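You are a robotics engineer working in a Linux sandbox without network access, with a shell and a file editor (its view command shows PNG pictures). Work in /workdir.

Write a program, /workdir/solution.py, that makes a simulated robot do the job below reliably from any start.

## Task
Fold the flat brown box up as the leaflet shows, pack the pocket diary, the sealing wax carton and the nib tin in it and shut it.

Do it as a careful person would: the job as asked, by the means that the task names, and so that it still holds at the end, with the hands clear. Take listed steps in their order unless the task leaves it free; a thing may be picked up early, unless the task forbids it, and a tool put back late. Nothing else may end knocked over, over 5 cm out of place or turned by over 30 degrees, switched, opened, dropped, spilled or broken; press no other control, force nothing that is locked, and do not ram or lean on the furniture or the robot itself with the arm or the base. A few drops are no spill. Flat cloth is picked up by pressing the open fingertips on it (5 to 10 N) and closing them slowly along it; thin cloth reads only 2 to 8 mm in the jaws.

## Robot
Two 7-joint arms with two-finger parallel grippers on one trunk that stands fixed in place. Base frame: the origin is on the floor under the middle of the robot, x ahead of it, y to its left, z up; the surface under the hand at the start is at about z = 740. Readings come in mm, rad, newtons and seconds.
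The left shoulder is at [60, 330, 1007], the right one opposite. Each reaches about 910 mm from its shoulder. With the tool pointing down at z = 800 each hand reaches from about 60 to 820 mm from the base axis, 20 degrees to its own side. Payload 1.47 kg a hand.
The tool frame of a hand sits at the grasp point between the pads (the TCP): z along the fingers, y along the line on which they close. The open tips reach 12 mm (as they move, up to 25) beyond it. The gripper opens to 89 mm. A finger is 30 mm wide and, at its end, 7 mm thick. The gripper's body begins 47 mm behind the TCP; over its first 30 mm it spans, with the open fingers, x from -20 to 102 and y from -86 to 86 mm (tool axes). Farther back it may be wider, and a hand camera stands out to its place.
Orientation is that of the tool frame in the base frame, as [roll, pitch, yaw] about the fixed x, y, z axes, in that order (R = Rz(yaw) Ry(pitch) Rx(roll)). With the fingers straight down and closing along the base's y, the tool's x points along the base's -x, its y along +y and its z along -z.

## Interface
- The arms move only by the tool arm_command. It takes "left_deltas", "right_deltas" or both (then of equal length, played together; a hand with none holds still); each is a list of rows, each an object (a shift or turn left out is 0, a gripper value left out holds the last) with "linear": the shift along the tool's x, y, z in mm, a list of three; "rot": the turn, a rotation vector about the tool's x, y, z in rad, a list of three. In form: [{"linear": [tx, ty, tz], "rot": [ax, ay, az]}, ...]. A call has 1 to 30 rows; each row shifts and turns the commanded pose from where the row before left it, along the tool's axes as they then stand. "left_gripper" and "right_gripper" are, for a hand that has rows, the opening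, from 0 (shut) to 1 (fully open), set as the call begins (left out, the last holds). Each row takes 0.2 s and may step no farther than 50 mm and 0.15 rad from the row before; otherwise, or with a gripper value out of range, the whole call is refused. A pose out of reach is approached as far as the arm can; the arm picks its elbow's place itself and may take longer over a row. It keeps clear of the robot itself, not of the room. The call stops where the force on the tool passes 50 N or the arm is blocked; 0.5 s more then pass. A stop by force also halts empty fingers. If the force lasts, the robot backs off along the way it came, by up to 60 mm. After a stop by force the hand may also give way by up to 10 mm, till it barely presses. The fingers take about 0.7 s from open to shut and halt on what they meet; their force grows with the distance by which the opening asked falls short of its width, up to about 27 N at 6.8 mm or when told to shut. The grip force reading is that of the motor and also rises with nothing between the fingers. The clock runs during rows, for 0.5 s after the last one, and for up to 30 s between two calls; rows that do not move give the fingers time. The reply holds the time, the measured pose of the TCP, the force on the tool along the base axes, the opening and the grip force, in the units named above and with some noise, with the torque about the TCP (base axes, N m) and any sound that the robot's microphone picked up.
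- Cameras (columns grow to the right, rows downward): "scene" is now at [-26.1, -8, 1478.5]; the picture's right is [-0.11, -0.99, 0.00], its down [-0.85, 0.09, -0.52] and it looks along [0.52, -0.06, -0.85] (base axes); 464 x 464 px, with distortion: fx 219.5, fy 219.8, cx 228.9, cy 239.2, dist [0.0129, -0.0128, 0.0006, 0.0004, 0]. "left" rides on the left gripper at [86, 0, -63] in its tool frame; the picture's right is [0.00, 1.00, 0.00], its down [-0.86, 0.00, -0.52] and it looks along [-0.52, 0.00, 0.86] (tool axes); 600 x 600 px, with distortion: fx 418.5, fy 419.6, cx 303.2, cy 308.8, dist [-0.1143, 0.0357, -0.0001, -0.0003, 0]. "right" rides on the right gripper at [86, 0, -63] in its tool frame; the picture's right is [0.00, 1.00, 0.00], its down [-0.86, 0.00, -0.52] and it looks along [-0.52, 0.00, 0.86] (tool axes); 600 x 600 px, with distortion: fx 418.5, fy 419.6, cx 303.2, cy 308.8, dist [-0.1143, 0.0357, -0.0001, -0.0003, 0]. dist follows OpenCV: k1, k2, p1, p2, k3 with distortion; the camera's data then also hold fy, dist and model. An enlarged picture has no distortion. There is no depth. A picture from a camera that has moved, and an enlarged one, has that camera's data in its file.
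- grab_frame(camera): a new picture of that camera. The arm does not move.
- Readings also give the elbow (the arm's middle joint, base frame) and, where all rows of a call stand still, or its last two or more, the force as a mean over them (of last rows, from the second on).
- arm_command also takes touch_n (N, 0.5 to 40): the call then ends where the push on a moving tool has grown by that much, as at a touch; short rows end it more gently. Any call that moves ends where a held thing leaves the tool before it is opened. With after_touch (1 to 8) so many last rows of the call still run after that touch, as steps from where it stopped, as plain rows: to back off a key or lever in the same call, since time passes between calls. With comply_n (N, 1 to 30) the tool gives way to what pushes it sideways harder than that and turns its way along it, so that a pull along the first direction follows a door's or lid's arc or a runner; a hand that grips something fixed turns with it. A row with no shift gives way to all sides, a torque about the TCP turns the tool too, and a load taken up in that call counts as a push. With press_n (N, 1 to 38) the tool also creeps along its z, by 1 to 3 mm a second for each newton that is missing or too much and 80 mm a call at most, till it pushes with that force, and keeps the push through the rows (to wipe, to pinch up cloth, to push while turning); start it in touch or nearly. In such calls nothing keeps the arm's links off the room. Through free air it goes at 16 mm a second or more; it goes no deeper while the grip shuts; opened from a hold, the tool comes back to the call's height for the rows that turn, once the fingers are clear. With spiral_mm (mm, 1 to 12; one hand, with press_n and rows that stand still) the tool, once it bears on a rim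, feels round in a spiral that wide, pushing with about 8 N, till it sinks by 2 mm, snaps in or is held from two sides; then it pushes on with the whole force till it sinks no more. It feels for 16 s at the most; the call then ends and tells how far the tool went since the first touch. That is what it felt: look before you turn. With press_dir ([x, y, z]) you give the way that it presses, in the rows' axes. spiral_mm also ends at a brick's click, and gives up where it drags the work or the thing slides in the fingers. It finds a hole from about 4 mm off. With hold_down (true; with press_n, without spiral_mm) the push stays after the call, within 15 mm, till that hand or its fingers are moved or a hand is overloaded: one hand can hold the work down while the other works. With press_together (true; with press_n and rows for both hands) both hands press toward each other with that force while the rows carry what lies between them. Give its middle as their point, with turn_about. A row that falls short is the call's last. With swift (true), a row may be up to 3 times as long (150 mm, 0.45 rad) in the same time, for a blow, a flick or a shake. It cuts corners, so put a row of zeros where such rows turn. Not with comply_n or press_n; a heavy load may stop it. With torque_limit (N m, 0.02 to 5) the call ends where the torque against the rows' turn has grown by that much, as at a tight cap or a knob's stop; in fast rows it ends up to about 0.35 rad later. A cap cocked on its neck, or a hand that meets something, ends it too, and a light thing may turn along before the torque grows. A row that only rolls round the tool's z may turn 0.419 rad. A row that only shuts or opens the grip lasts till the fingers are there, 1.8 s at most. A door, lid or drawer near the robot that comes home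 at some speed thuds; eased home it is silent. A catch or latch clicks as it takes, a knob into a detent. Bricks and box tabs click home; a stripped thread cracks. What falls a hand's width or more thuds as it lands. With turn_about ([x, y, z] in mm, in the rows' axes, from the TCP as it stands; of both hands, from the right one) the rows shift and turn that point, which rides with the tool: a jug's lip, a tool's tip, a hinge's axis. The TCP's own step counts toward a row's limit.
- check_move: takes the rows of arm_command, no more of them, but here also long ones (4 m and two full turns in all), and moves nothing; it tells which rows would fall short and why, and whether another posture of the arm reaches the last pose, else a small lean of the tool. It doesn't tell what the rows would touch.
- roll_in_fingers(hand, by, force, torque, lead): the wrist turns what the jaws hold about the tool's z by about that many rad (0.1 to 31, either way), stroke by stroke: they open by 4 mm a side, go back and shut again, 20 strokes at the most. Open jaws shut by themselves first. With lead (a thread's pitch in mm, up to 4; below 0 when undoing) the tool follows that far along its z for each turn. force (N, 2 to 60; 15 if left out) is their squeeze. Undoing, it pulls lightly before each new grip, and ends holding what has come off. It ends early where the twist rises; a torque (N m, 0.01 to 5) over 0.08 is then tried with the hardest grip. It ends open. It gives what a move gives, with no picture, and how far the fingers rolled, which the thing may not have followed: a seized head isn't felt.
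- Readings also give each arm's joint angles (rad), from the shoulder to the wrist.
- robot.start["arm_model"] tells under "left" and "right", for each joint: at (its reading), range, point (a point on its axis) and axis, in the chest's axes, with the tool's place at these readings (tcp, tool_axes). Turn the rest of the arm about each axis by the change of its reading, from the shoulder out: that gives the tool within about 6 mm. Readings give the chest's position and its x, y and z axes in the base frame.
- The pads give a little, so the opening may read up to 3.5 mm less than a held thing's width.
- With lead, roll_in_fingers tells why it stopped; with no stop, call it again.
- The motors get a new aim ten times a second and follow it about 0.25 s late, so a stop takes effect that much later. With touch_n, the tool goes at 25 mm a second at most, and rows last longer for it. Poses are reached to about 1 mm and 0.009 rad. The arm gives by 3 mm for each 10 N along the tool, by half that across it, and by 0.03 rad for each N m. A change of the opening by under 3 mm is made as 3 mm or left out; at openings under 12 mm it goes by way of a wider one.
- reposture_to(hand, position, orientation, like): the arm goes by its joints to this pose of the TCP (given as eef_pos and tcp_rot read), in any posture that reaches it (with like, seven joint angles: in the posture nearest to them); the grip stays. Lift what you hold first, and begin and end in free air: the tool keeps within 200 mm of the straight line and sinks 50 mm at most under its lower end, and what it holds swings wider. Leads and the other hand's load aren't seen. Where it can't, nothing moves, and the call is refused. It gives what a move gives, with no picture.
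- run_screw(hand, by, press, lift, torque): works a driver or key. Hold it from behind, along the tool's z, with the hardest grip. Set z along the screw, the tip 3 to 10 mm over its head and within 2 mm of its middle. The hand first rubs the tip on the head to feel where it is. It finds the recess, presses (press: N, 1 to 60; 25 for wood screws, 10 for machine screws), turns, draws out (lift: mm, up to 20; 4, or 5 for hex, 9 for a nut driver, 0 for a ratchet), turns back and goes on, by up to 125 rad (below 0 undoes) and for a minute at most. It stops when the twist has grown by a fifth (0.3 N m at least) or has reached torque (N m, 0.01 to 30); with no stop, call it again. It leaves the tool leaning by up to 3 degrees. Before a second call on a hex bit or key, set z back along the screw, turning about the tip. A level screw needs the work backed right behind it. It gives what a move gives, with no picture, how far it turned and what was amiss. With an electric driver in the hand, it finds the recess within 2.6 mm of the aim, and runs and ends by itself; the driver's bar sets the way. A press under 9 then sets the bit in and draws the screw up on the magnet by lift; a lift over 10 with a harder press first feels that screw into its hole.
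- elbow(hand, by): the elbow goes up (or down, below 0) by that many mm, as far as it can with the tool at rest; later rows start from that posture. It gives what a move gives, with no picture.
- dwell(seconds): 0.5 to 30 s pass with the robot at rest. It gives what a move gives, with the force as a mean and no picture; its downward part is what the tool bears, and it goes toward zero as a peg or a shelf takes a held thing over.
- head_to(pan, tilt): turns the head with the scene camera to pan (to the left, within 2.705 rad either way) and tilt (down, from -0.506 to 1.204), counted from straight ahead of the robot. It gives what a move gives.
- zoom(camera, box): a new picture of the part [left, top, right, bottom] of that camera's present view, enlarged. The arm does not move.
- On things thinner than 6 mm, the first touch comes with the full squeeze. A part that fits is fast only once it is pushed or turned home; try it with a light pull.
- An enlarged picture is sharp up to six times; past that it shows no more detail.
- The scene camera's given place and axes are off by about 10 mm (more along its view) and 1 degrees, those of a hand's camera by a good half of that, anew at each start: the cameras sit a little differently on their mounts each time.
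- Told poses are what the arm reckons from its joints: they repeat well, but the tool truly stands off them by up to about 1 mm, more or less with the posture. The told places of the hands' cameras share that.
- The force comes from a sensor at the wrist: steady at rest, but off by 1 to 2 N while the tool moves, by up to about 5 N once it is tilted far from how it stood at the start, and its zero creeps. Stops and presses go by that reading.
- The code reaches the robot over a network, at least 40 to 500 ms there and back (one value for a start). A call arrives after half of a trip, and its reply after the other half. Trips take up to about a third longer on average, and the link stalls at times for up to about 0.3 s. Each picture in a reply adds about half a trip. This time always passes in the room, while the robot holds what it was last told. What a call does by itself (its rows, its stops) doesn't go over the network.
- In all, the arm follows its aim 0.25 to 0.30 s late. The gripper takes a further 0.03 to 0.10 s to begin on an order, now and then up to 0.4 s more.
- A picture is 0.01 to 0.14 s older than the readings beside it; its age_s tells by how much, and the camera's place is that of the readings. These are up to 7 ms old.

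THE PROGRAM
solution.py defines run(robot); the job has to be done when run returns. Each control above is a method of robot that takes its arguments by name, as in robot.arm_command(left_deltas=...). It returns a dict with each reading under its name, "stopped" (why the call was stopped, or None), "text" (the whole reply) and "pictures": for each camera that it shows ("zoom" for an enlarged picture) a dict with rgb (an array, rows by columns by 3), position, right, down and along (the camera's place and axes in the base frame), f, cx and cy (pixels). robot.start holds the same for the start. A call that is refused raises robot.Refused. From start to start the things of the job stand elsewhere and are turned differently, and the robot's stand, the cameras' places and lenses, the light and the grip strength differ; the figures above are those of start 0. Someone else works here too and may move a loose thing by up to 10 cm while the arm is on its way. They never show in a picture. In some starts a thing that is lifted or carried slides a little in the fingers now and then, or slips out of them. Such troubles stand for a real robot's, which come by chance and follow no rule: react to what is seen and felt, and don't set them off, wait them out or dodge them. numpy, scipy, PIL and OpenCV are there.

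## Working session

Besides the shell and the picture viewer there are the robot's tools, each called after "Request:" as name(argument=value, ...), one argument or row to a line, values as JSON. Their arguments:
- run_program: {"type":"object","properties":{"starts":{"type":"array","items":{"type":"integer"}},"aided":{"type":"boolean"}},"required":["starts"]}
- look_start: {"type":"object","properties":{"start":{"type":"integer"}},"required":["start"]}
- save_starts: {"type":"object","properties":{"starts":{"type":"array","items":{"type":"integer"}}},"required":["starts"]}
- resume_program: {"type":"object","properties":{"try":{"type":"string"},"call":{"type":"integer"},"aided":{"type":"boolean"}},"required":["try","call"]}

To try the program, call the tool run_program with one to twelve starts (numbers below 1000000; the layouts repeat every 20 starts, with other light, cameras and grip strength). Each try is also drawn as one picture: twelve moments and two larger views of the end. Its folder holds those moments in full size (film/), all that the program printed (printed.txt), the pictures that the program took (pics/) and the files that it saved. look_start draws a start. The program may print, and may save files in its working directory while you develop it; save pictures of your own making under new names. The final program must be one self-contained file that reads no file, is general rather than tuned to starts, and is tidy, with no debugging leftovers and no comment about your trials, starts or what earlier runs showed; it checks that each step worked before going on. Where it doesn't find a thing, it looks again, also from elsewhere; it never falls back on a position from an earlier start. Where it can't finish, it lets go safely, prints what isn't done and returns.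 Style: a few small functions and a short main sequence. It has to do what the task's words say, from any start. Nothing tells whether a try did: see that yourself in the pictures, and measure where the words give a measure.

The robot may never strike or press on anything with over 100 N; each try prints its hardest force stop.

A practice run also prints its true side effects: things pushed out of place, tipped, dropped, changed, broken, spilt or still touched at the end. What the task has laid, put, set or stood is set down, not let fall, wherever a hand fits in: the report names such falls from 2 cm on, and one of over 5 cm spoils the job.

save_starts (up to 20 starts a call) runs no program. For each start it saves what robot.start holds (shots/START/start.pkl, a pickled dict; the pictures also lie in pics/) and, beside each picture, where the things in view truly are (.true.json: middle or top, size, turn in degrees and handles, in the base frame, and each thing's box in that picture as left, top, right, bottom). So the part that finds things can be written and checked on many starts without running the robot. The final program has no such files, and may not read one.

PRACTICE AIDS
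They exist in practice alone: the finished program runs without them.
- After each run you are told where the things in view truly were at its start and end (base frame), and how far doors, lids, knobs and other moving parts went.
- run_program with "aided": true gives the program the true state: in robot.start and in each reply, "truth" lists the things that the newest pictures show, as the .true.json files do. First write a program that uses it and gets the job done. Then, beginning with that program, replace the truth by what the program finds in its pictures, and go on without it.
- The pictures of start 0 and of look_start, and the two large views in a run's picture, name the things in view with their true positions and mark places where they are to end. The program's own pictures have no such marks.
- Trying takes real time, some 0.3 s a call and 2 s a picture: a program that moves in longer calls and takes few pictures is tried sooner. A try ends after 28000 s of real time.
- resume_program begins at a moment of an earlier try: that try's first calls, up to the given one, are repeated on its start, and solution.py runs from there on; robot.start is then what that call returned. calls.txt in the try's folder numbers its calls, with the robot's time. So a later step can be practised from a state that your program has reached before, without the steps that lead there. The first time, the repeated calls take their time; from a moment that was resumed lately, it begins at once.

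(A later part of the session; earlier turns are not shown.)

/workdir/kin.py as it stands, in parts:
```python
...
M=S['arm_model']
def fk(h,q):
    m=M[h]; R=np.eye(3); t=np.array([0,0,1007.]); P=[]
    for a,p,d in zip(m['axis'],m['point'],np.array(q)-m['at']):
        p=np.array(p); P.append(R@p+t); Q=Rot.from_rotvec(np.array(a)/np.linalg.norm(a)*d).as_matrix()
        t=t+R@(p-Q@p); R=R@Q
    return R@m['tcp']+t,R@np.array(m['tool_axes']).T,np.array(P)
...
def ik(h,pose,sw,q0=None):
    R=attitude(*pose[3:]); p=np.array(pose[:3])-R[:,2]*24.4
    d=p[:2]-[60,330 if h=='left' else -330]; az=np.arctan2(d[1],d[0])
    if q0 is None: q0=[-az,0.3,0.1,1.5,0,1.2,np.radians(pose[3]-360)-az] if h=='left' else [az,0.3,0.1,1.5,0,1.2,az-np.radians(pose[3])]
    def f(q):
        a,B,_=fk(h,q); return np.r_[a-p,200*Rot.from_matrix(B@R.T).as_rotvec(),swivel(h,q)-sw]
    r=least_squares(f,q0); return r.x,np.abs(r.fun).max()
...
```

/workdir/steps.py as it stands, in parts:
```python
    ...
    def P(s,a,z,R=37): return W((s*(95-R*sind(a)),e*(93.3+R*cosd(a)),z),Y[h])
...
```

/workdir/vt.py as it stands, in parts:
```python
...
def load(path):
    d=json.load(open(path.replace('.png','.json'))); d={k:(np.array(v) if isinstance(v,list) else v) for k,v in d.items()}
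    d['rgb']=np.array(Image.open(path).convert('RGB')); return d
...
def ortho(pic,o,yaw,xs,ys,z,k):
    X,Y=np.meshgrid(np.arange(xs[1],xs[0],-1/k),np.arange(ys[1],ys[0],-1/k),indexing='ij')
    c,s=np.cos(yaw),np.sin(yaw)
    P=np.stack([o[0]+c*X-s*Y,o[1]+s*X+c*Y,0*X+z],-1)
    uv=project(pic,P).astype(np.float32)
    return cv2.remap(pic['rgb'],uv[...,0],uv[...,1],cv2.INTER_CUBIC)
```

View /workdir/pics/layouts.png

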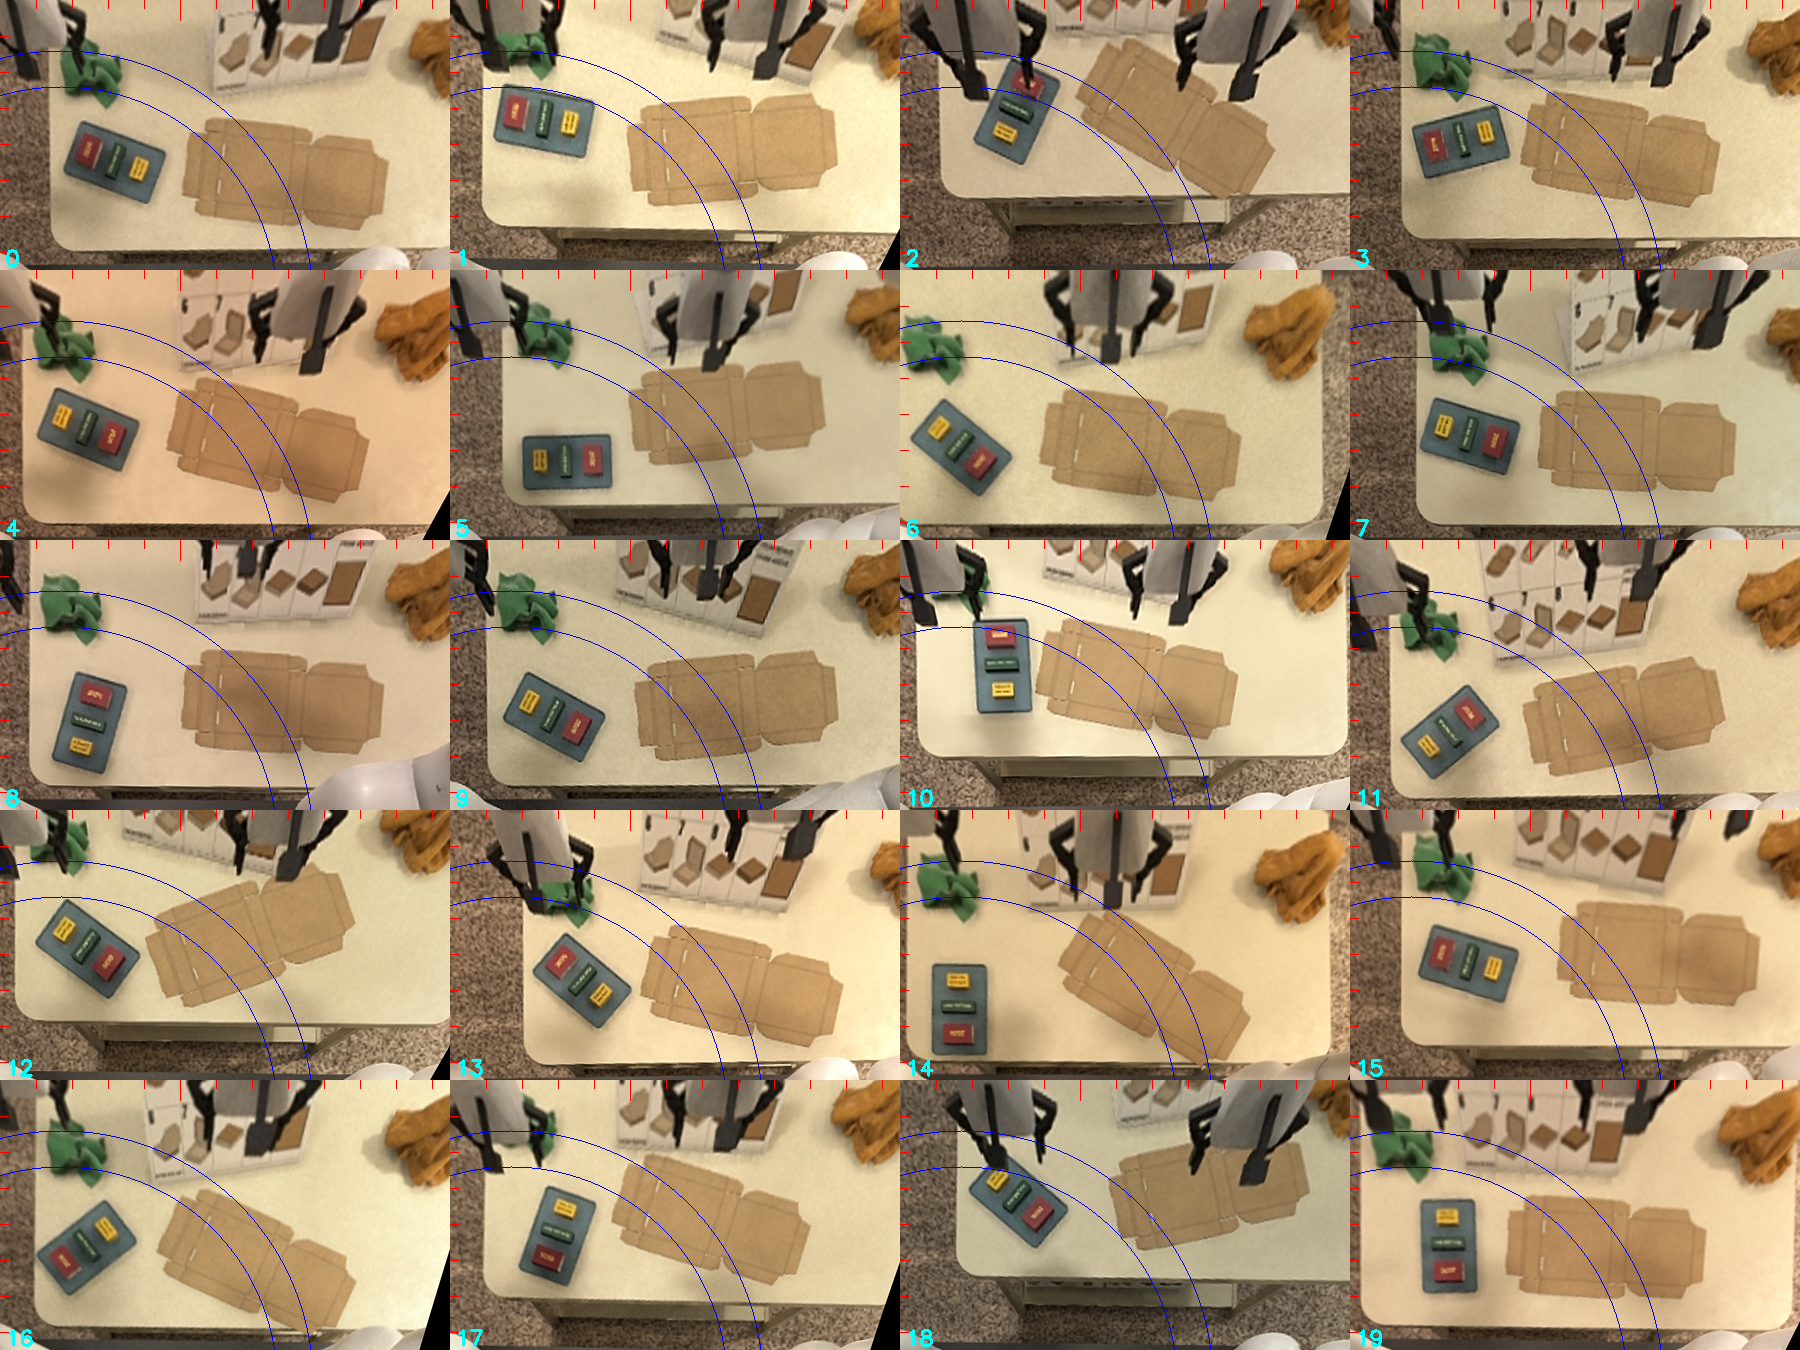

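```bash
cd /workdir; cat vt.py mont.py; python3 mont.py pics/m.png 4 400 $(ls runs/022_start0/pics/*zoom.png | awk 'NR%3==0' | head -4) $(ls runs/029_start0/pics/*zoom.png | tail -2) $(ls runs/031_start0/pics/*zoom.png | tail -1) runs/034_start0/pics/373_zoom.png; python3 - <<'E'
import json,glob
for s in range(20):
    T=json.load(open(glob.glob(f'shots/{s}/pics/*scene.true.json')[0]))
    T=T if isinstance(T,list) else T.get('things',T)
    if s==0: print([t['name'] for t in T]); print(T[0])
    d={t['name']:t for t in T}
    print(s,*[f"{n[:6]}{d[n]['centre'][:2]}{d[n].get('yaw')} {d[n].get('size') if s in (0,7,13) else ''}" for n in('flat brown box','order tray') if n in d])
E
```

```text
import numpy as np, cv2, json
from PIL import Image
def load(path):
    d=json.load(open(path.replace('.png','.json'))); d={k:(np.array(v) if isinstance(v,list) else v) for k,v in d.items()}
    d['rgb']=np.array(Image.open(path).convert('RGB')); return d
def project(pic,P):
    d=np.asarray(P,float)-pic['position']
    z=d@pic['along']; x=d@pic['right']/z; y=d@pic['down']/z
    k1,k2,p1,p2,k3=pic.get('dist',np.zeros(5))
    r=x*x+y*y; g=1+r*(k1+r*(k2+r*k3))
    u=x*g+2*p1*x*y+p2*(r+2*x*x); v=y*g+p1*(r+2*y*y)+2*p2*x*y
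    return np.stack([pic['cx']+pic['f']*u,pic['cy']+pic.get('fy',pic['f'])*v],-1)
def ortho(pic,o,yaw,xs,ys,z,k):
    X,Y=np.meshgrid(np.arange(xs[1],xs[0],-1/k),np.arange(ys[1],ys[0],-1/k),indexing='ij')
    c,s=np.cos(yaw),np.sin(yaw)
    P=np.stack([o[0]+c*X-s*Y,o[1]+s*X+c*Y,0*X+z],-1)
    uv=project(pic,P).astype(np.float32)
    return cv2.remap(pic['rgb'],uv[...,0],uv[...,1],cv2.INTER_CUBIC)
import sys
from PIL import Image, ImageDraw
out=sys.argv[1]; cols=int(sys.argv[2]); size=int(sys.argv[3]); files=sys.argv[4:]
rot=out.endswith('_r.png')
rows=(len(files)+cols-1)//cols
im=Image.new('RGB',(cols*size,rows*size))
for i,f in enumerate(files):
    a=Image.open(f).convert('RGB')
    k=size/max(a.size); a=a.resize((int(a.size[0]*k),int(a.size[1]*k)),Image.LANCZOS)
    if rot: a=a.rotate(180)
    ImageDraw.Draw(a).text((4,4),f.split('/')[-1],fill=(0,255,255))
    im.paste(a,((i%cols)*size,(i//cols)*size))
im.save(out)
['flat brown box', 'pocket diary', 'flat brown box inside', 'sealing wax carton', 'nib tin', 'order tray', 'green cloth', 'flat brown box left side', 'flat brown box front wall', 'flat brown box right side', 'flat brown box back wall', 'flat brown box wall top', 'flat brown box left front ear', 'flat brown box inner wall', 'flat brown box left back ear', 'flat brown box right front ear']
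{'name': 'flat brown box', 'centre': [409.0, -195.0, 741.0], 'size': [183.0, 193.0, 3.0], 'yaw': 173.0, 'tilt': 0, 'foot_top_z': [740.0, 743.0], 'box': [241, 217, 295, 259]}
0 flat b[409.0, -195.0]173.0 [183.0, 193.0, 3.0] order [437.0, 184.0]-21.0 [150.0, 250.0, 10.0]
1 flat b[455.0, -169.0]-174.0  order [526.0, 246.0]-10.0 
2 flat b[596.0, -212.0]148.0  order [579.0, 151.0]-116.0 
3 flat b[510.0, -171.0]169.0 
4 flat b[446.0, -184.0]167.0  order [455.0, 231.0]158.0 
5 flat b[506.0, -189.0]-175.0  order [369.0, 179.0]-179.0 
6 flat b[427.0, -91.0]172.0  order [409.0, 320.0]140.0 
7 flat b[433.0, -216.0]177.0 [183.0, 193.0, 3.0] order [442.0, 163.0]164.0 [150.0, 250.0, 10.0]
8 flat b[434.0, -201.0]176.0  order [370.0, 244.0]-106.0 
9 flat b[412.0, -192.0]-175.0  order [385.0, 224.0]152.0 
10 flat b[523.0, -108.0]169.0  order [543.0, 179.0]-88.0 
11 flat b[410.0, -162.0]-170.0  order [384.0, 241.0]-142.0 
12 flat b[509.0, -94.0]-160.0  order [489.0, 263.0]144.0 
13 flat b[429.0, -217.0]166.0 [183.0, 193.0, 3.0] order [432.0, 146.0]-41.0 [150.0, 250.0, 10.0]
14 flat b[449.0, -158.0]149.0  order [340.0, 315.0]90.0 
15 flat b[504.0, -261.0]176.0  order [471.0, 175.0]-17.0 
16 flat b[413.0, -134.0]156.0  order [416.0, 265.0]39.0 
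17 flat b[551.0, -149.0]164.0  order [473.0, 204.0]72.0 
18 flat b[585.0, -264.0]-167.0  order [561.0, 188.0]140.0 
19 flat b[420.0, -126.0]177.0  order [414.0, 220.0]92.0 
```

View /workdir/pics/m.png

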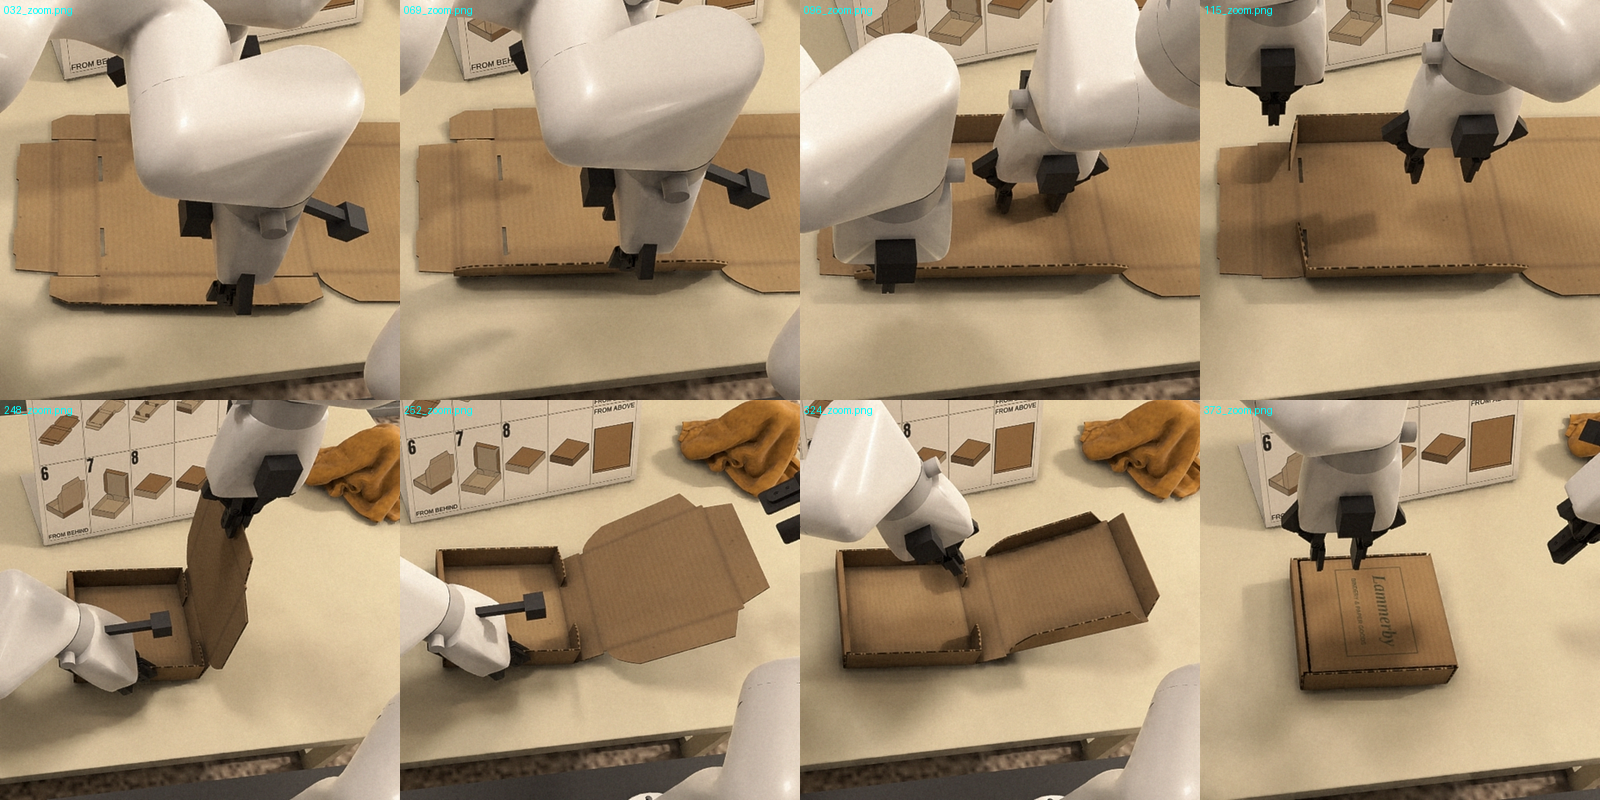

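```bash
cd /workdir; for r in 022 023 028 029 030 031; do echo == $r; grep -E "^(grip|pinch|top|push|touch|press|hold)" runs/${r}_start0/printed.txt | cut -c1-210 | head -14; done; ls -ld --time-style=full-iso runs/0{21,22,23,31,32,33,34}_start0/{solution.py,film.png} | awk '{print $7,$9}'
```

```text
== 022
hold L[-101.9  -21.1    2.9]F[-2.4  8.6 21.3]w0.0g21s38 R[115.4 -19.8  69.6]F[-0.1 -0.2 -0.2]w60.0g0s35 box[ 1.2 -1.9  1. ] y173 t0
push L[-101.8  -21.7    2.8]F[-2.1  6.3 20.6]w0.0g21s38 R[103.9 -21.4  -0.7]F[ 7.1  0.2 -0.4]w61.2g4s36 box[ 1.4 -2.9  2. ] y173 t0
push L[-102.   -21.8    2.8]F[-2.2  6.  20.4]w0.0g21s38 R[103.6 -21.7  -0.3]F[ 7.7 -0.1 -0.6]w61.2g4s36 box[ 1.4 -2.9  2. ] y173 t0
top L[-101.9  -22.8    3.1]F[-1.8  4.1 19.4]w0.0g21s38 R[ 30.  -20.7 164.8]F[7.1 0.4 2.9]w61.6g4s31 box[-26.9  -2.4  68. ] y173 t46 B=15 Sf=8 Sn=45 Wn=4
hold L[-116.   -19.9   69.3]F[0.1 0.3 0. ]w60.0g0s35 R[103.5 -20.9   2.2]F[-7.  -4.9 21. ]w0.0g21s34 box[-0.1  1.   1. ] y173 t0 Sn=18
push L[-98.1 -20.7  -0.5]F[-4.1  1.8  1.3]w60.8g3s37 R[105.7 -20.1   2.4]F[-3.  -2.9 18. ]w0.0g21s34 box[1.9 1.2 1. ] y173 t0 Sn=19
push L[-96.5 -21.5   0.1]F[-7.1  1.   1.8]w61.6g4s37 R[106.5 -19.9   2.6]F[-1.9 -3.3 20.1]w0.0g21s34 box[3.  0.4 1. ] y174 t0 Sn=20
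top L[-22.5 -20.  143.4]F[-4.4  1.3  1.3]w60.8g2s35 R[106.9 -19.5   2.8]F[-1.  -2.6 19.9]w0.0g21s34 box[23.9  1.9 59. ] y173 t39 B=13 Sf=38 Sn=43
hold L[-123.1  -20.2   70.5]F[-0.2  0.1  0.2]w45.2g0s33 R[ 45.5 -19.7   3.1]F[-5.5 -4.5 21.7]w0.0g21s37 box[0. 0. 1.] y174 t0 Sf=15 Sn=24
hold L[-44.4 -22.8   3.7]F[-4.3  8.4 22.6]w0.0g21s30 R[123.8 -19.6  70.7]F[ 0.1 -0.3 -0.4]w44.8g0s31 box[ 0.2 -2.   1. ] y175 t0 Sf=15 Sn=77
hold L[-132.3  118.6   79.9]F[ 0.1  0.2 -0.1]w0.0g22s9 R[  0.8 -54.5   1. ]F[-3.7 -0.3  9.6]w50.4g2s-9 box[0. 0. 1.] y175 t0 Sf=77 Sn=77
hold L[ 0.  53.8  1. ]F[-3.9  3.6 14.5]w51.2g4s23 R[-132.1 -119.1   79.6]F[ 0.2 -0.3  0. ]w0.0g22s32 box[1.  0.1 1. ] y175 t0 Eff=78 Efn=82 Sf=76 Sn=75
== 023
hold L[  1.2 107.4   3.2]F[-5.6  6.  19.9]w0.0g22s22 R[ 96.8 -35.4  70.3]F[-0.5 -0.  -0.6]w45.2g0s49 box[ 0.1 -1.   2. ] y175 t0 Ebf=80 Ebn=82 Eff=78 Efn=82 Sf=76 Sn=75
grip L[  2.3 106.7   3.4]F[-3.5  4.1 18.6]w0.0g22s22 R[ 95.3 -34.5  22.2]F[-3.3 -0.5  1. ]w2.8g24s49 box[ 3.2 -1.7  1. ] y176 t0 Ebf=80 Ebn=82 Eff=78 Efn=82 Sf=89 Sn=75
top L[  2.6 105.2   3.1]F[-4.3  3.9 20.8]w0.0g22s22 R[ 92.3  21.2 112.8]F[ 2.1 -3.  -1.8]w2.8g24s27 box[ 1.5 28.2 73. ] y175 t48 Ebf=80 Ebn=82 Eff=87 Efn=82 F=48 Sf=90 Sn=75
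hold L[  0.5 215.6  80.5]F[ 0.1  0.1 -0.8]w0.0g22s11 R[  0.6 -55.    3.6]F[-5.5 -3.3 23.8]w0.0g20s93 box[0. 0. 1.] y175 t0 Ebf=80 Ebn=82 Eff=78 Efn=82 F=19 Sf=77 Sn=75
== 028
touch L[-0.  90.7 46.9]F[-0.2  0.5  0.1]w0.0g21s20 box[0. 0. 2.] y175 t0 Ebf=80 Ebn=82 Eff=90 Efn=90 F=89 I=98 Sf=90 Sn=89 T=81
press12 L[ 0.1 89.2 46.4]F[-2.9  4.3 12.8]w0.0g21s20 box[0. 0. 1.] y175 t0 Ebf=80 Ebn=82 Eff=90 Efn=91 F=91 I=98 Sf=90 Sn=89 T=81
press25 L[ 0.2 88.7 45.4]F[-6.6  7.8 24.5]w0.0g21s21 box[0. 0. 1.] y175 t0 Ebf=80 Ebn=82 Eff=90 Efn=91 F=91 I=90 Sf=90 Sn=89 T=90
== 029
hold L[-91.2   9.6  75.3]F[-0.2  0.2 -0.4]w36.0g0s36 R[  11.9 -110.2   10.9]F[-5.9 -1.5 20. ]w0.0g21s56 box[0. 0. 2.] y175 t0 Ebf=80 Ebn=82 Efn=90 F=89 I=89 Sf=90 Sn=89 T=90
grip L[-91.2 -14.8  24. ]F[ 1.3 -0.1 -0.7]w3.2g24s34 R[  12.  -110.1   11. ]F[-5.6 -1.4 19.9]w0.0g21s56 box[0. 0. 2.] y175 t0 Ebf=80 Ebn=82 Efn=90 F=89 I=89 Sf=90 Sn=90 T=90
top L[-89.  -66.9  81.6]F[5.1 3.6 0.1]w3.2g24s4 R[  13.8 -110.4   11.4]F[-2.7 -0.6 21.1]w0.0g20s56 box[  2.4 -40.9  80. ] y175 t55 B=55 Ebf=86 Ebn=87 F=89 I=94 Sf=89 Sn=90 T=85
grip L[-91.8 -14.5  23.2]F[-0.7  0.2  7.9]w2.8g24s36 R[  -0.6 -312.4   88.7]F[-1.  -0.1 -0.7]w2.8g24s51 box[0. 0. 1.] y175 t0 B=22 Ebn=82 Eff=90 F=89 I=94 Sn=90 T=85
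== 030
grip R[ 106.3 -248.9  116.4]F[-0.9  0.  -0.7]w2.8g24s53 box[0. 0. 1.] y175 t0 B=37 Ebn=84 Eff=90 F=89 I=94 Sf=89 Sn=89 T=85
top R[  90.7 -237.8  132. ]F[ 0.1 -0.6 -0.4]w3.2g24s75 box[0. 0. 2.] y175 t0 B=36 Ebn=85 Eff=90 F=89 I=94 Sf=89 Sn=90 T=85 Wf=77
grip R[-107.2 -248.5  117.1]F[-1.   0.5 -0.9]w2.8g24s47 box[0. 0. 1.] y175 t0 B=37 Ebn=85 Eff=90 F=89 I=94 Sf=89 Sn=90 T=85
top R[ -90.8 -236.4  132.3]F[-1.1 -0.1 -1. ]w3.2g24s19 box[0. 0. 1.] y175 t0 B=37 Ebn=85 Eff=90 F=89 I=94 Sf=89 Sn=90 T=85 Wn=78
grip R[  -0.2 -281.7  142.2]F[-0.8 -0.3 -1. ]w3.2g24s52 box[0. 0. 1.] y175 t0 B=37 Ebn=85 Eff=90 F=89 I=94 Sn=90 T=85 Wf=42 Wn=42
top R[  -0.3 -270.8  142. ]F[ 0.1 -0.3 -0.4]w2.8g24s2 box[0. 0. 2.] y175 t0 B=36 Ebn=85 Eff=90 F=89 Fl=109 I=94 Sn=90 T=85 Wf=42 Wn=42
== 031
hold L[   0.1 -183.2    4.3]F[-5.2  7.6 17.2]w0.0g22s22 R[ 149.4 -298.7  220.9]F[-0.2 -0.3 -0.5]w0.0g22s33 box[  1.3 -14.9  49. ] y175 t29 B=29 Ebf=82 Ebn=83 Fl=60 I=94 Sf=89 Sn=90 T=85 Wf=42 Wn=42
00:00:00.000000000 runs/021_start0/film.png
21:48:19.813447703 runs/021_start0/solution.py
00:00:00.000000000 runs/022_start0/film.png
21:55:33.347478942 runs/022_start0/solution.py
00:00:00.000000000 runs/023_start0/film.png
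22:48:05.414658084 runs/023_start0/solution.py
00:00:00.000000000 runs/031_start0/film.png
23:38:54.970259507 runs/031_start0/solution.py
00:00:00.000000000 runs/032_start0/film.png
23:45:53.686745529 runs/032_start0/solution.py
00:00:00.000000000 runs/033_start0/film.png
23:53:20.780884720 runs/033_start0/solution.py
00:00:00.000000000 runs/034_start0/film.png
00:06:04.873969427 runs/034_start0/solution.py
```

```bash
cd /workdir; cat kin.py | head -60; cat > free.py <<'E'
import numpy as np, cv2, json, glob
from vt import *
np.set_printoptions(precision=2,suppress=True)
out=[]
for s in range(20):
    f=glob.glob(f'shots/{s}/pics/*scene.png')[0]; p=load(f)
    T=json.load(open(f.replace('.png','.true.json'))); T=T if isinstance(T,list) else T['things']; d={t['name']:t for t in T}
    b=d['flat brown box']; c=np.array(b['centre'][:2]); yaw=b['yaw']%360-180
    im=ortho(p,(0,0),0,(100,900),(-750,500),741,0.5).astype(float)
    px=lambda P:(int((900-P[0])/2),int((500-P[1])/2))
    i,j=px(c); card=np.median(im[i-25:i+25,j-25:j+25].reshape(-1,3),0)
    R=np.array([[np.cos(np.radians(yaw)),-np.sin(np.radians(yaw))],[np.sin(np.radians(yaw)),np.cos(np.radians(yaw))]])
    i,j=px(c+R@[0,-410]); tab=np.median(im[i-8:i+8,j-8:j+8].reshape(-1,3),0)
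    L=lambda v:np.array([np.log(v[0]/v[1]),np.log(v[1]/v[2]),np.log(v[1])])
    col=im[:,(500-100)//2:(500+300)//2].mean(2); prof=np.median(col,1)
    g=np.diff(cv2.GaussianBlur(prof[:,None],(0,0),1)[:,0]); k=np.argmin(g[230:380])+230
    print(s,'edge',900-2*k,'card',card,'tab',tab,L(card)-L(tab),L(tab))
E
python3 free.py
```

```text
import pickle,numpy as np
from scipy.spatial.transform import Rotation as Rot
from scipy.optimize import least_squares
from base import attitude
np.set_printoptions(precision=2,suppress=True,linewidth=200)
S=pickle.load(open('/workdir/shots/0/start.pkl','rb'))
M=S['arm_model']
def fk(h,q):
    m=M[h]; R=np.eye(3); t=np.array([0,0,1007.]); P=[]
    for a,p,d in zip(m['axis'],m['point'],np.array(q)-m['at']):
        p=np.array(p); P.append(R@p+t); Q=Rot.from_rotvec(np.array(a)/np.linalg.norm(a)*d).as_matrix()
        t=t+R@(p-Q@p); R=R@Q
    return R@m['tcp']+t,R@np.array(m['tool_axes']).T,np.array(P)
def swivel(h,q):
    P=fk(h,q)[2]; s,e,w=P[0],P[3],P[4]; u=(w-s)/np.linalg.norm(w-s)
    up=np.array([0,0,1])-u*u[2]; up/=np.linalg.norm(up); out=np.cross(u,up)*(1 if h=='right' else -1)
    return np.degrees(np.arctan2((e-s)@out,(e-s)@up))
def ik(h,pose,sw,q0=None):
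    R=attitude(*pose[3:]); p=np.array(pose[:3])-R[:,2]*24.4
    d=p[:2]-[60,330 if h=='left' else -330]; az=np.arctan2(d[1],d[0])
    if q0 is None: q0=[-az,0.3,0.1,1.5,0,1.2,np.radians(pose[3]-360)-az] if h=='left' else [az,0.3,0.1,1.5,0,1.2,az-np.radians(pose[3])]
    def f(q):
        a,B,_=fk(h,q); return np.r_[a-p,200*Rot.from_matrix(B@R.T).as_rotvec(),swivel(h,q)-sw]
    r=least_squares(f,q0); return r.x,np.abs(r.fun).max()
if __name__=='__main__':
    for h in M: print(h,swivel(h,M[h]['at']),fk(h,M[h]['at'])[1].round(2).tolist())
    print(swivel('right',[0.935,0.476,-0.757,2.178,0.525,0.763,-1.634]),fk('right',[0.935,0.476,-0.757,2.178,0.525,0.763,-1.634])[2][[3,4,6]])
    print(swivel('left',[1.676,0.592,-0.459,1.869,0.286,0.721,-0.621]),fk('left',[1.676,0.592,-0.459,1.869,0.286,0.721,-0.621])[2][[3,4,6]])
    for sw in (0,20,40,60):
        for h,p in (('right',[450,-330,950,90,0,0]),('right',[510,-240,745,90,0,0]),('left',[400,100,950,270,0,0]),('left',[300,-190,745,270,0,0])):
            q,e=ik(h,p,sw); print(sw,h,p[:3],q,round(e,1),fk(h,q)[2][3].round())
0 edge 208 card [174. 136.  91.] tab [230. 208. 168.] [ 0.15  0.19 -0.42] [0.1  0.21 5.34]
1 edge 266 card [203. 162. 107.] tab [252.  236.5 187. ] [ 0.16  0.18 -0.38] [0.06 0.23 5.47]
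2 edge 358 card [169. 133.  90.] tab [214. 194. 159.] [ 0.14  0.19 -0.38] [0.1  0.2  5.27]
3 edge 240 card [170. 134.  87.] tab [229. 207. 163.] [ 0.14  0.19 -0.43] [0.1  0.24 5.33]
4 edge 196 card [181. 130.  82.] tab [229. 187. 144.] [ 0.13  0.2  -0.36] [0.2  0.26 5.23]
5 edge 250 card [167. 135.  92.] tab [208. 193. 157.] [ 0.14  0.18 -0.36] [0.07 0.21 5.26]
6 edge 196 card [175. 140.  92.] tab [215. 196. 155.] [ 0.13  0.19 -0.34] [0.09 0.23 5.28]
7 edge 194 card [164. 132.  88.] tab [209. 200. 164.] [ 0.17  0.21 -0.42] [0.04 0.2  5.3 ]
8 edge 218 card [142. 106.  71.] tab [215. 189. 156.] [ 0.16  0.21 -0.58] [0.13 0.19 5.24]
9 edge 220 card [142. 111.  74.] tab [214. 197. 159.] [ 0.16  0.19 -0.57] [0.08 0.21 5.28]
10 edge 302 card [202. 163. 113.] tab [239. 223. 182.] [ 0.15  0.16 -0.31] [0.07 0.2  5.41]
11 edge 192 card [177. 138.  91.] tab [228. 205. 162.] [ 0.14  0.18 -0.4 ] [0.11 0.24 5.32]
12 edge 312 card [181. 144.  95.] tab [224. 207. 164.] [ 0.15  0.18 -0.36] [0.08 0.23 5.33]
13 edge 200 card [199. 155. 102.] tab [255. 233. 184.] [ 0.16  0.18 -0.41] [0.09 0.24 5.45]
14 edge 202 card [185. 142.  89.] tab [247. 219. 167.] [ 0.14  0.2  -0.43] [0.12 0.27 5.39]
15 edge 248 card [190. 145.  94.] tab [243. 215. 167.] [ 0.15  0.18 -0.39] [0.12 0.25 5.37]
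16 edge 214 card [186. 149.  99.] tab [245. 234. 193.] [ 0.18  0.22 -0.45] [0.05 0.19 5.46]
17 edge 288 card [188. 151. 100.] tab [228. 207. 165.] [ 0.12  0.19 -0.32] [0.1  0.23 5.33]
18 edge 352 card [155. 128.  88.] tab [192. 181. 150.] [ 0.13  0.19 -0.35] [0.06 0.19 5.2 ]
19 edge 214 card [185. 141.  92.] tab [242. 214. 169.] [ 0.15  0.19 -0.42] [0.12 0.24 5.37]
```

```bash
cd /workdir; cat > free2.py <<'E'
import numpy as np, json, glob
edge=[208,266,358,240,196,250,196,194,218,220,302,192,312,200,202,248,214,288,352,214]
def R(a): a=np.radians(a); return np.array([[np.cos(a),-np.sin(a)],[np.sin(a),np.cos(a)]])
front=np.array([(x,200) for x in range(-95,96,10)]+[(x,215) for x in(-18,0,18)]+[(s*x,158) for s in(1,-1) for x in(100,120,143)]+[(s*143,y) for s in(1,-1) for y in (60,100,130)])
sup=np.array([(-160,-20),(-100,-270),(-100,100)])
for s in range(20):
    T=json.load(open(glob.glob(f'shots/{s}/pics/*scene.true.json')[0])); T=T if isinstance(T,list) else T['things']; d={t['name']:t for t in T}
    t=d.get('order tray') or dict(centre=[490,200],yaw=10); o=[]
    X,Y=np.meshgrid(np.arange(400,600,5),np.arange(-300,-100,5)); C=np.c_[X.ravel(),Y.ravel()]
    for yaw in (-15,0,15,25):
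        P=(C[:,None]+front@R(yaw).T-t['centre'][:2])@R(t['yaw'])
        ok=~((abs(P[...,0])<77)&(abs(P[...,1])<127)).any(1)&((C[:,None]+sup@R(yaw).T)[...,0].min(1)>edge[s])
        D=lambda p,z=0:np.hypot(np.linalg.norm(C+R(yaw)@p-[60,330],axis=1),z)
        a,b=D((-41,-20),147),D((132,118)); cost=np.where(ok,np.maximum(a,b),9999); i=cost.argmin()
        o.append(f'{yaw}:{C[i]} {a[i]:.0f} {b[i]:.0f}')
    print(s,edge[s],*o,sep=' | ')
E
python3 free2.py; python3 - <<'E'
import sys; sys.path.insert(0,'/workdir')
from kin import *
P=fk('left',M['left']['at'])[2]; print(P); print(M['left']['range'])
for x in (760,775,790,800): print(x,ik('left',[x,330,745,360,0,0],20))
E
```

```text
0 | 208 | -15:[ 400 -170] 606 652 | 0:[ 400 -160] 609 601 | 15:[ 400 -175] 633 564 | 25:[ 405 -165] 635 531
1 | 266 | -15:[ 435 -105] 572 641 | 0:[ 430 -105] 580 594 | 15:[ 420 -105] 586 540 | 25:[ 405 -105] 586 496
2 | 358 | -15:[ 525 -150] 661 740 | 0:[ 520 -155] 672 697 | 15:[ 510 -140] 667 635 | 25:[ 495 -130] 657 586
3 | 240 | -15:[ 410 -150] 595 647 | 0:[ 405 -140] 595 593 | 15:[ 405 -155] 619 556 | 25:[ 400 -140] 612 512
4 | 196 | -15:[ 400 -120] 565 621 | 0:[ 400 -115] 572 574 | 15:[ 400 -120] 588 531 | 25:[ 400 -115] 591 498
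5 | 250 | -15:[ 420 -170] 616 667 | 0:[ 415 -165] 621 616 | 15:[ 400 -165] 625 558 | 25:[ 400 -170] 637 531
6 | 196 | -15:[ 400 -105] 553 612 | 0:[ 400 -105] 564 569 | 15:[ 400 -105] 575 523 | 25:[ 400 -105] 583 492
7 | 194 | -15:[ 400 -185] 619 661 | 0:[ 400 -180] 626 614 | 15:[ 400 -190] 646 574 | 25:[ 400 -180] 645 537
8 | 218 | -15:[ 400 -105] 553 612 | 0:[ 400 -105] 564 569 | 15:[ 400 -105] 575 523 | 25:[ 400 -105] 583 492
9 | 220 | -15:[ 400 -135] 577 630 | 0:[ 400 -135] 588 586 | 15:[ 405 -125] 594 538 | 25:[ 405 -135] 610 513
10 | 302 | -15:[ 470 -120] 604 678 | 0:[ 465 -120] 612 631 | 15:[ 455 -120] 618 577 | 25:[ 440 -125] 621 536
11 | 192 | -15:[ 400 -115] 561 618 | 0:[ 400 -120] 576 577 | 15:[ 400 -115] 584 528 | 25:[ 405 -125] 602 507
12 | 312 | -15:[ 480 -105] 599 678 | 0:[ 475 -105] 607 632 | 15:[ 465 -105] 612 578 | 25:[ 450 -105] 611 534
13 | 200 | -15:[ 400 -205] 636 675 | 0:[ 400 -210] 652 633 | 15:[ 400 -210] 663 587 | 25:[ 400 -220] 679 564
14 | 202 | -15:[ 400 -105] 553 612 | 0:[ 400 -105] 564 569 | 15:[ 400 -105] 575 523 | 25:[ 400 -105] 583 492
15 | 248 | -15:[ 415 -170] 614 663 | 0:[ 410 -170] 622 615 | 15:[ 400 -170] 629 561 | 25:[ 400 -160] 628 524
16 | 214 | -15:[ 400 -105] 553 612 | 0:[ 400 -105] 564 569 | 15:[ 400 -105] 575 523 | 25:[ 400 -105] 583 492
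17 | 288 | -15:[ 455 -105] 584 657 | 0:[ 450 -105] 592 611 | 15:[ 440 -105] 598 557 | 25:[ 425 -105] 597 513
18 | 352 | -15:[ 520 -165] 669 745 | 0:[ 515 -170] 681 700 | 15:[ 505 -175] 690 649 | 25:[ 490 -150] 670 592
19 | 214 | -15:[ 400 -105] 553 612 | 0:[ 400 -105] 564 569 | 15:[ 400 -105] 575 523 | 25:[ 400 -105] 583 492
[[  60.   330.  1007. ]
 [  60.   330.  1007. ]
 [  62.1  463.6 1267.7]
 [ 110.8  446.1 1276.4]
 [ 415.6  280.3 1222.2]
 [ 415.6  280.3 1222.2]
 [ 478.3  237.5 1125.2]]
[[-3.05433, 3.05433], [-2.02458, 2.05949], [-3.05433, 3.05433], [-0.05236, 3.15905], [-3.05433, 3.05433], [-1.65806, 3.10669], [-3.05433, 3.05433]]
760 (array([-0.19,  1.11,  0.39,  0.94, -0.38,  1.14,  0.15]), np.float64(1.1368683772161603e-13))
775 (array([-0.14,  1.22,  0.37,  0.74, -0.37,  1.23,  0.12]), np.float64(4.547473508864641e-13))
790 (array([ 0.  ,  1.38, -0.  ,  0.4 ,  0.  ,  1.35, -0.  ]), np.float64(2.563160173262075))
800 (array([ 0.  ,  1.38, -0.  ,  0.4 ,  0.  ,  1.32, -0.  ]), np.float64(7.440971353461754))
```

```bash
cd /workdir; python3 - <<'E'
import json,glob,collections
c=collections.defaultdict(set)
for s in range(20):
    for f in glob.glob(f'shots/{s}/pics/*.true.json'):
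        T=json.load(open(f)); T=T if isinstance(T,list) else T['things']
        for t in T:
            if 'size' in t and 'cloth' not in t['name']: c[t['name']].add(tuple(t['size']))
for k,v in c.items(): print(k,v)
from kin import *
for box in ((400,-150),(520,-160),(400,-210)):
    for h,p in (('right',[box[0]+100,box[1]-100,1030,0,0,0]),('left',[box[0]+100,box[1]+200,990,360,0,0])):
        for sw in (40,):
            q,e=ik(h,p,sw); print(box,h,q,round(e,1),fk(h,q)[2][3].round())
import pickle
for s in range(0,20,3):
    S=pickle.load(open(f'shots/{s}/start.pkl','rb')); print(s,S['left_eef_pos'],S['right_eef_pos'],S['head pan, tilt'] if 'head pan, tilt' in S else '',S['pictures']['scene']['position'],S['pictures']['scene']['f'])
print(S.keys(), S['pictures']['left'].keys())
E
```

```text
flat brown box {(183.0, 193.0, 3.0)}
pocket diary {(78.0, 52.0, 17.0)}
flat brown box inside {(156.0, 156.0)}
sealing wax carton {(90.0, 30.0, 17.0)}
nib tin {(56.0, 36.0, 17.0)}
order tray {(150.0, 250.0, 10.0)}
leaflet {(420.0, 193.0, 265.0)}
(400, -150) right [-1.4   0.57  1.91  1.88 -0.53  1.49  0.62] 0.0 [ 133. -463. 1263.]
(400, -150) left [-0.58  0.6   1.49  1.69 -0.6   1.43  0.99] 0.0 [ 229.  379. 1247.]
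(520, -160) right [-0.73  0.62  1.27  1.37 -0.58  1.57  0.48] 0.0 [ 229. -415. 1237.]
(520, -160) left [-0.05  0.78  0.99  1.07 -0.62  1.58  0.77] 0.0 [ 288.  298. 1196.]
(400, -210) right [-1.58  0.57  1.95  1.9  -0.53  1.49  0.49] 0.0 [ 108. -473. 1264.]
(400, -210) left [-0.29  0.63  1.32  1.53 -0.61  1.46  1.05] 0.0 [ 250.  334. 1236.]
0 [478.4, 237.3, 975.2] [424.0, -184.0, 1051.4] [-0.106, 1.021] [ -26.1   -8.  1478.5] 219.5
3 [447.3, 272.7, 1062.1] [481.9, -205.5, 986.6] [0.054, 0.991] [ -23.6    4.2 1480.8] 214.7
6 [408.5, 346.7, 1072.3] [389.9, -35.8, 1060.4] [0.161, 1.038] [ -28.    11.9 1477.2] 221.3
9 [372.8, 273.6, 1068.1] [451.9, -100.2, 1014.4] [-0.103, 1.201] [ -41.    -6.3 1466.1] 217.0
12 [477.2, 271.6, 989.5] [443.1, -132.5, 1025.2] [0.003, 0.932] [ -19.2    0.3 1485.5] 236.5
15 [428.0, 176.1, 1055.6] [544.3, -308.6, 995.2] [-0.237, 1.147] [ -37.8  -15.5 1469.5] 203.3
18 [443.2, 133.1, 1011.0] [399.9, -233.1, 1040.3] [-0.113, 0.932] [ -19.7   -9.3 1485.6] 233.4
dict_keys(['stopped', 'text', 't', 'left_eef_pos', 'left_tcp_rot', 'left_wrist_force', 'left_moment', 'left_width', 'left_gripper_force', 'left_joint angles', 'left_elbow', 'right_eef_pos', 'right_tcp_rot', 'right_wrist_force', 'right_moment', 'right_width', 'right_gripper_force', 'right_joint angles', 'right_elbow', 'chest position', 'chest axes', 'head pan, tilt', 'pictures', 'arm_model']) dict_keys(['position', 'right', 'down', 'along', 'f', 'cx', 'cy', 'fy', 'dist', 'model', 'age_s', 'rgb'])
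```

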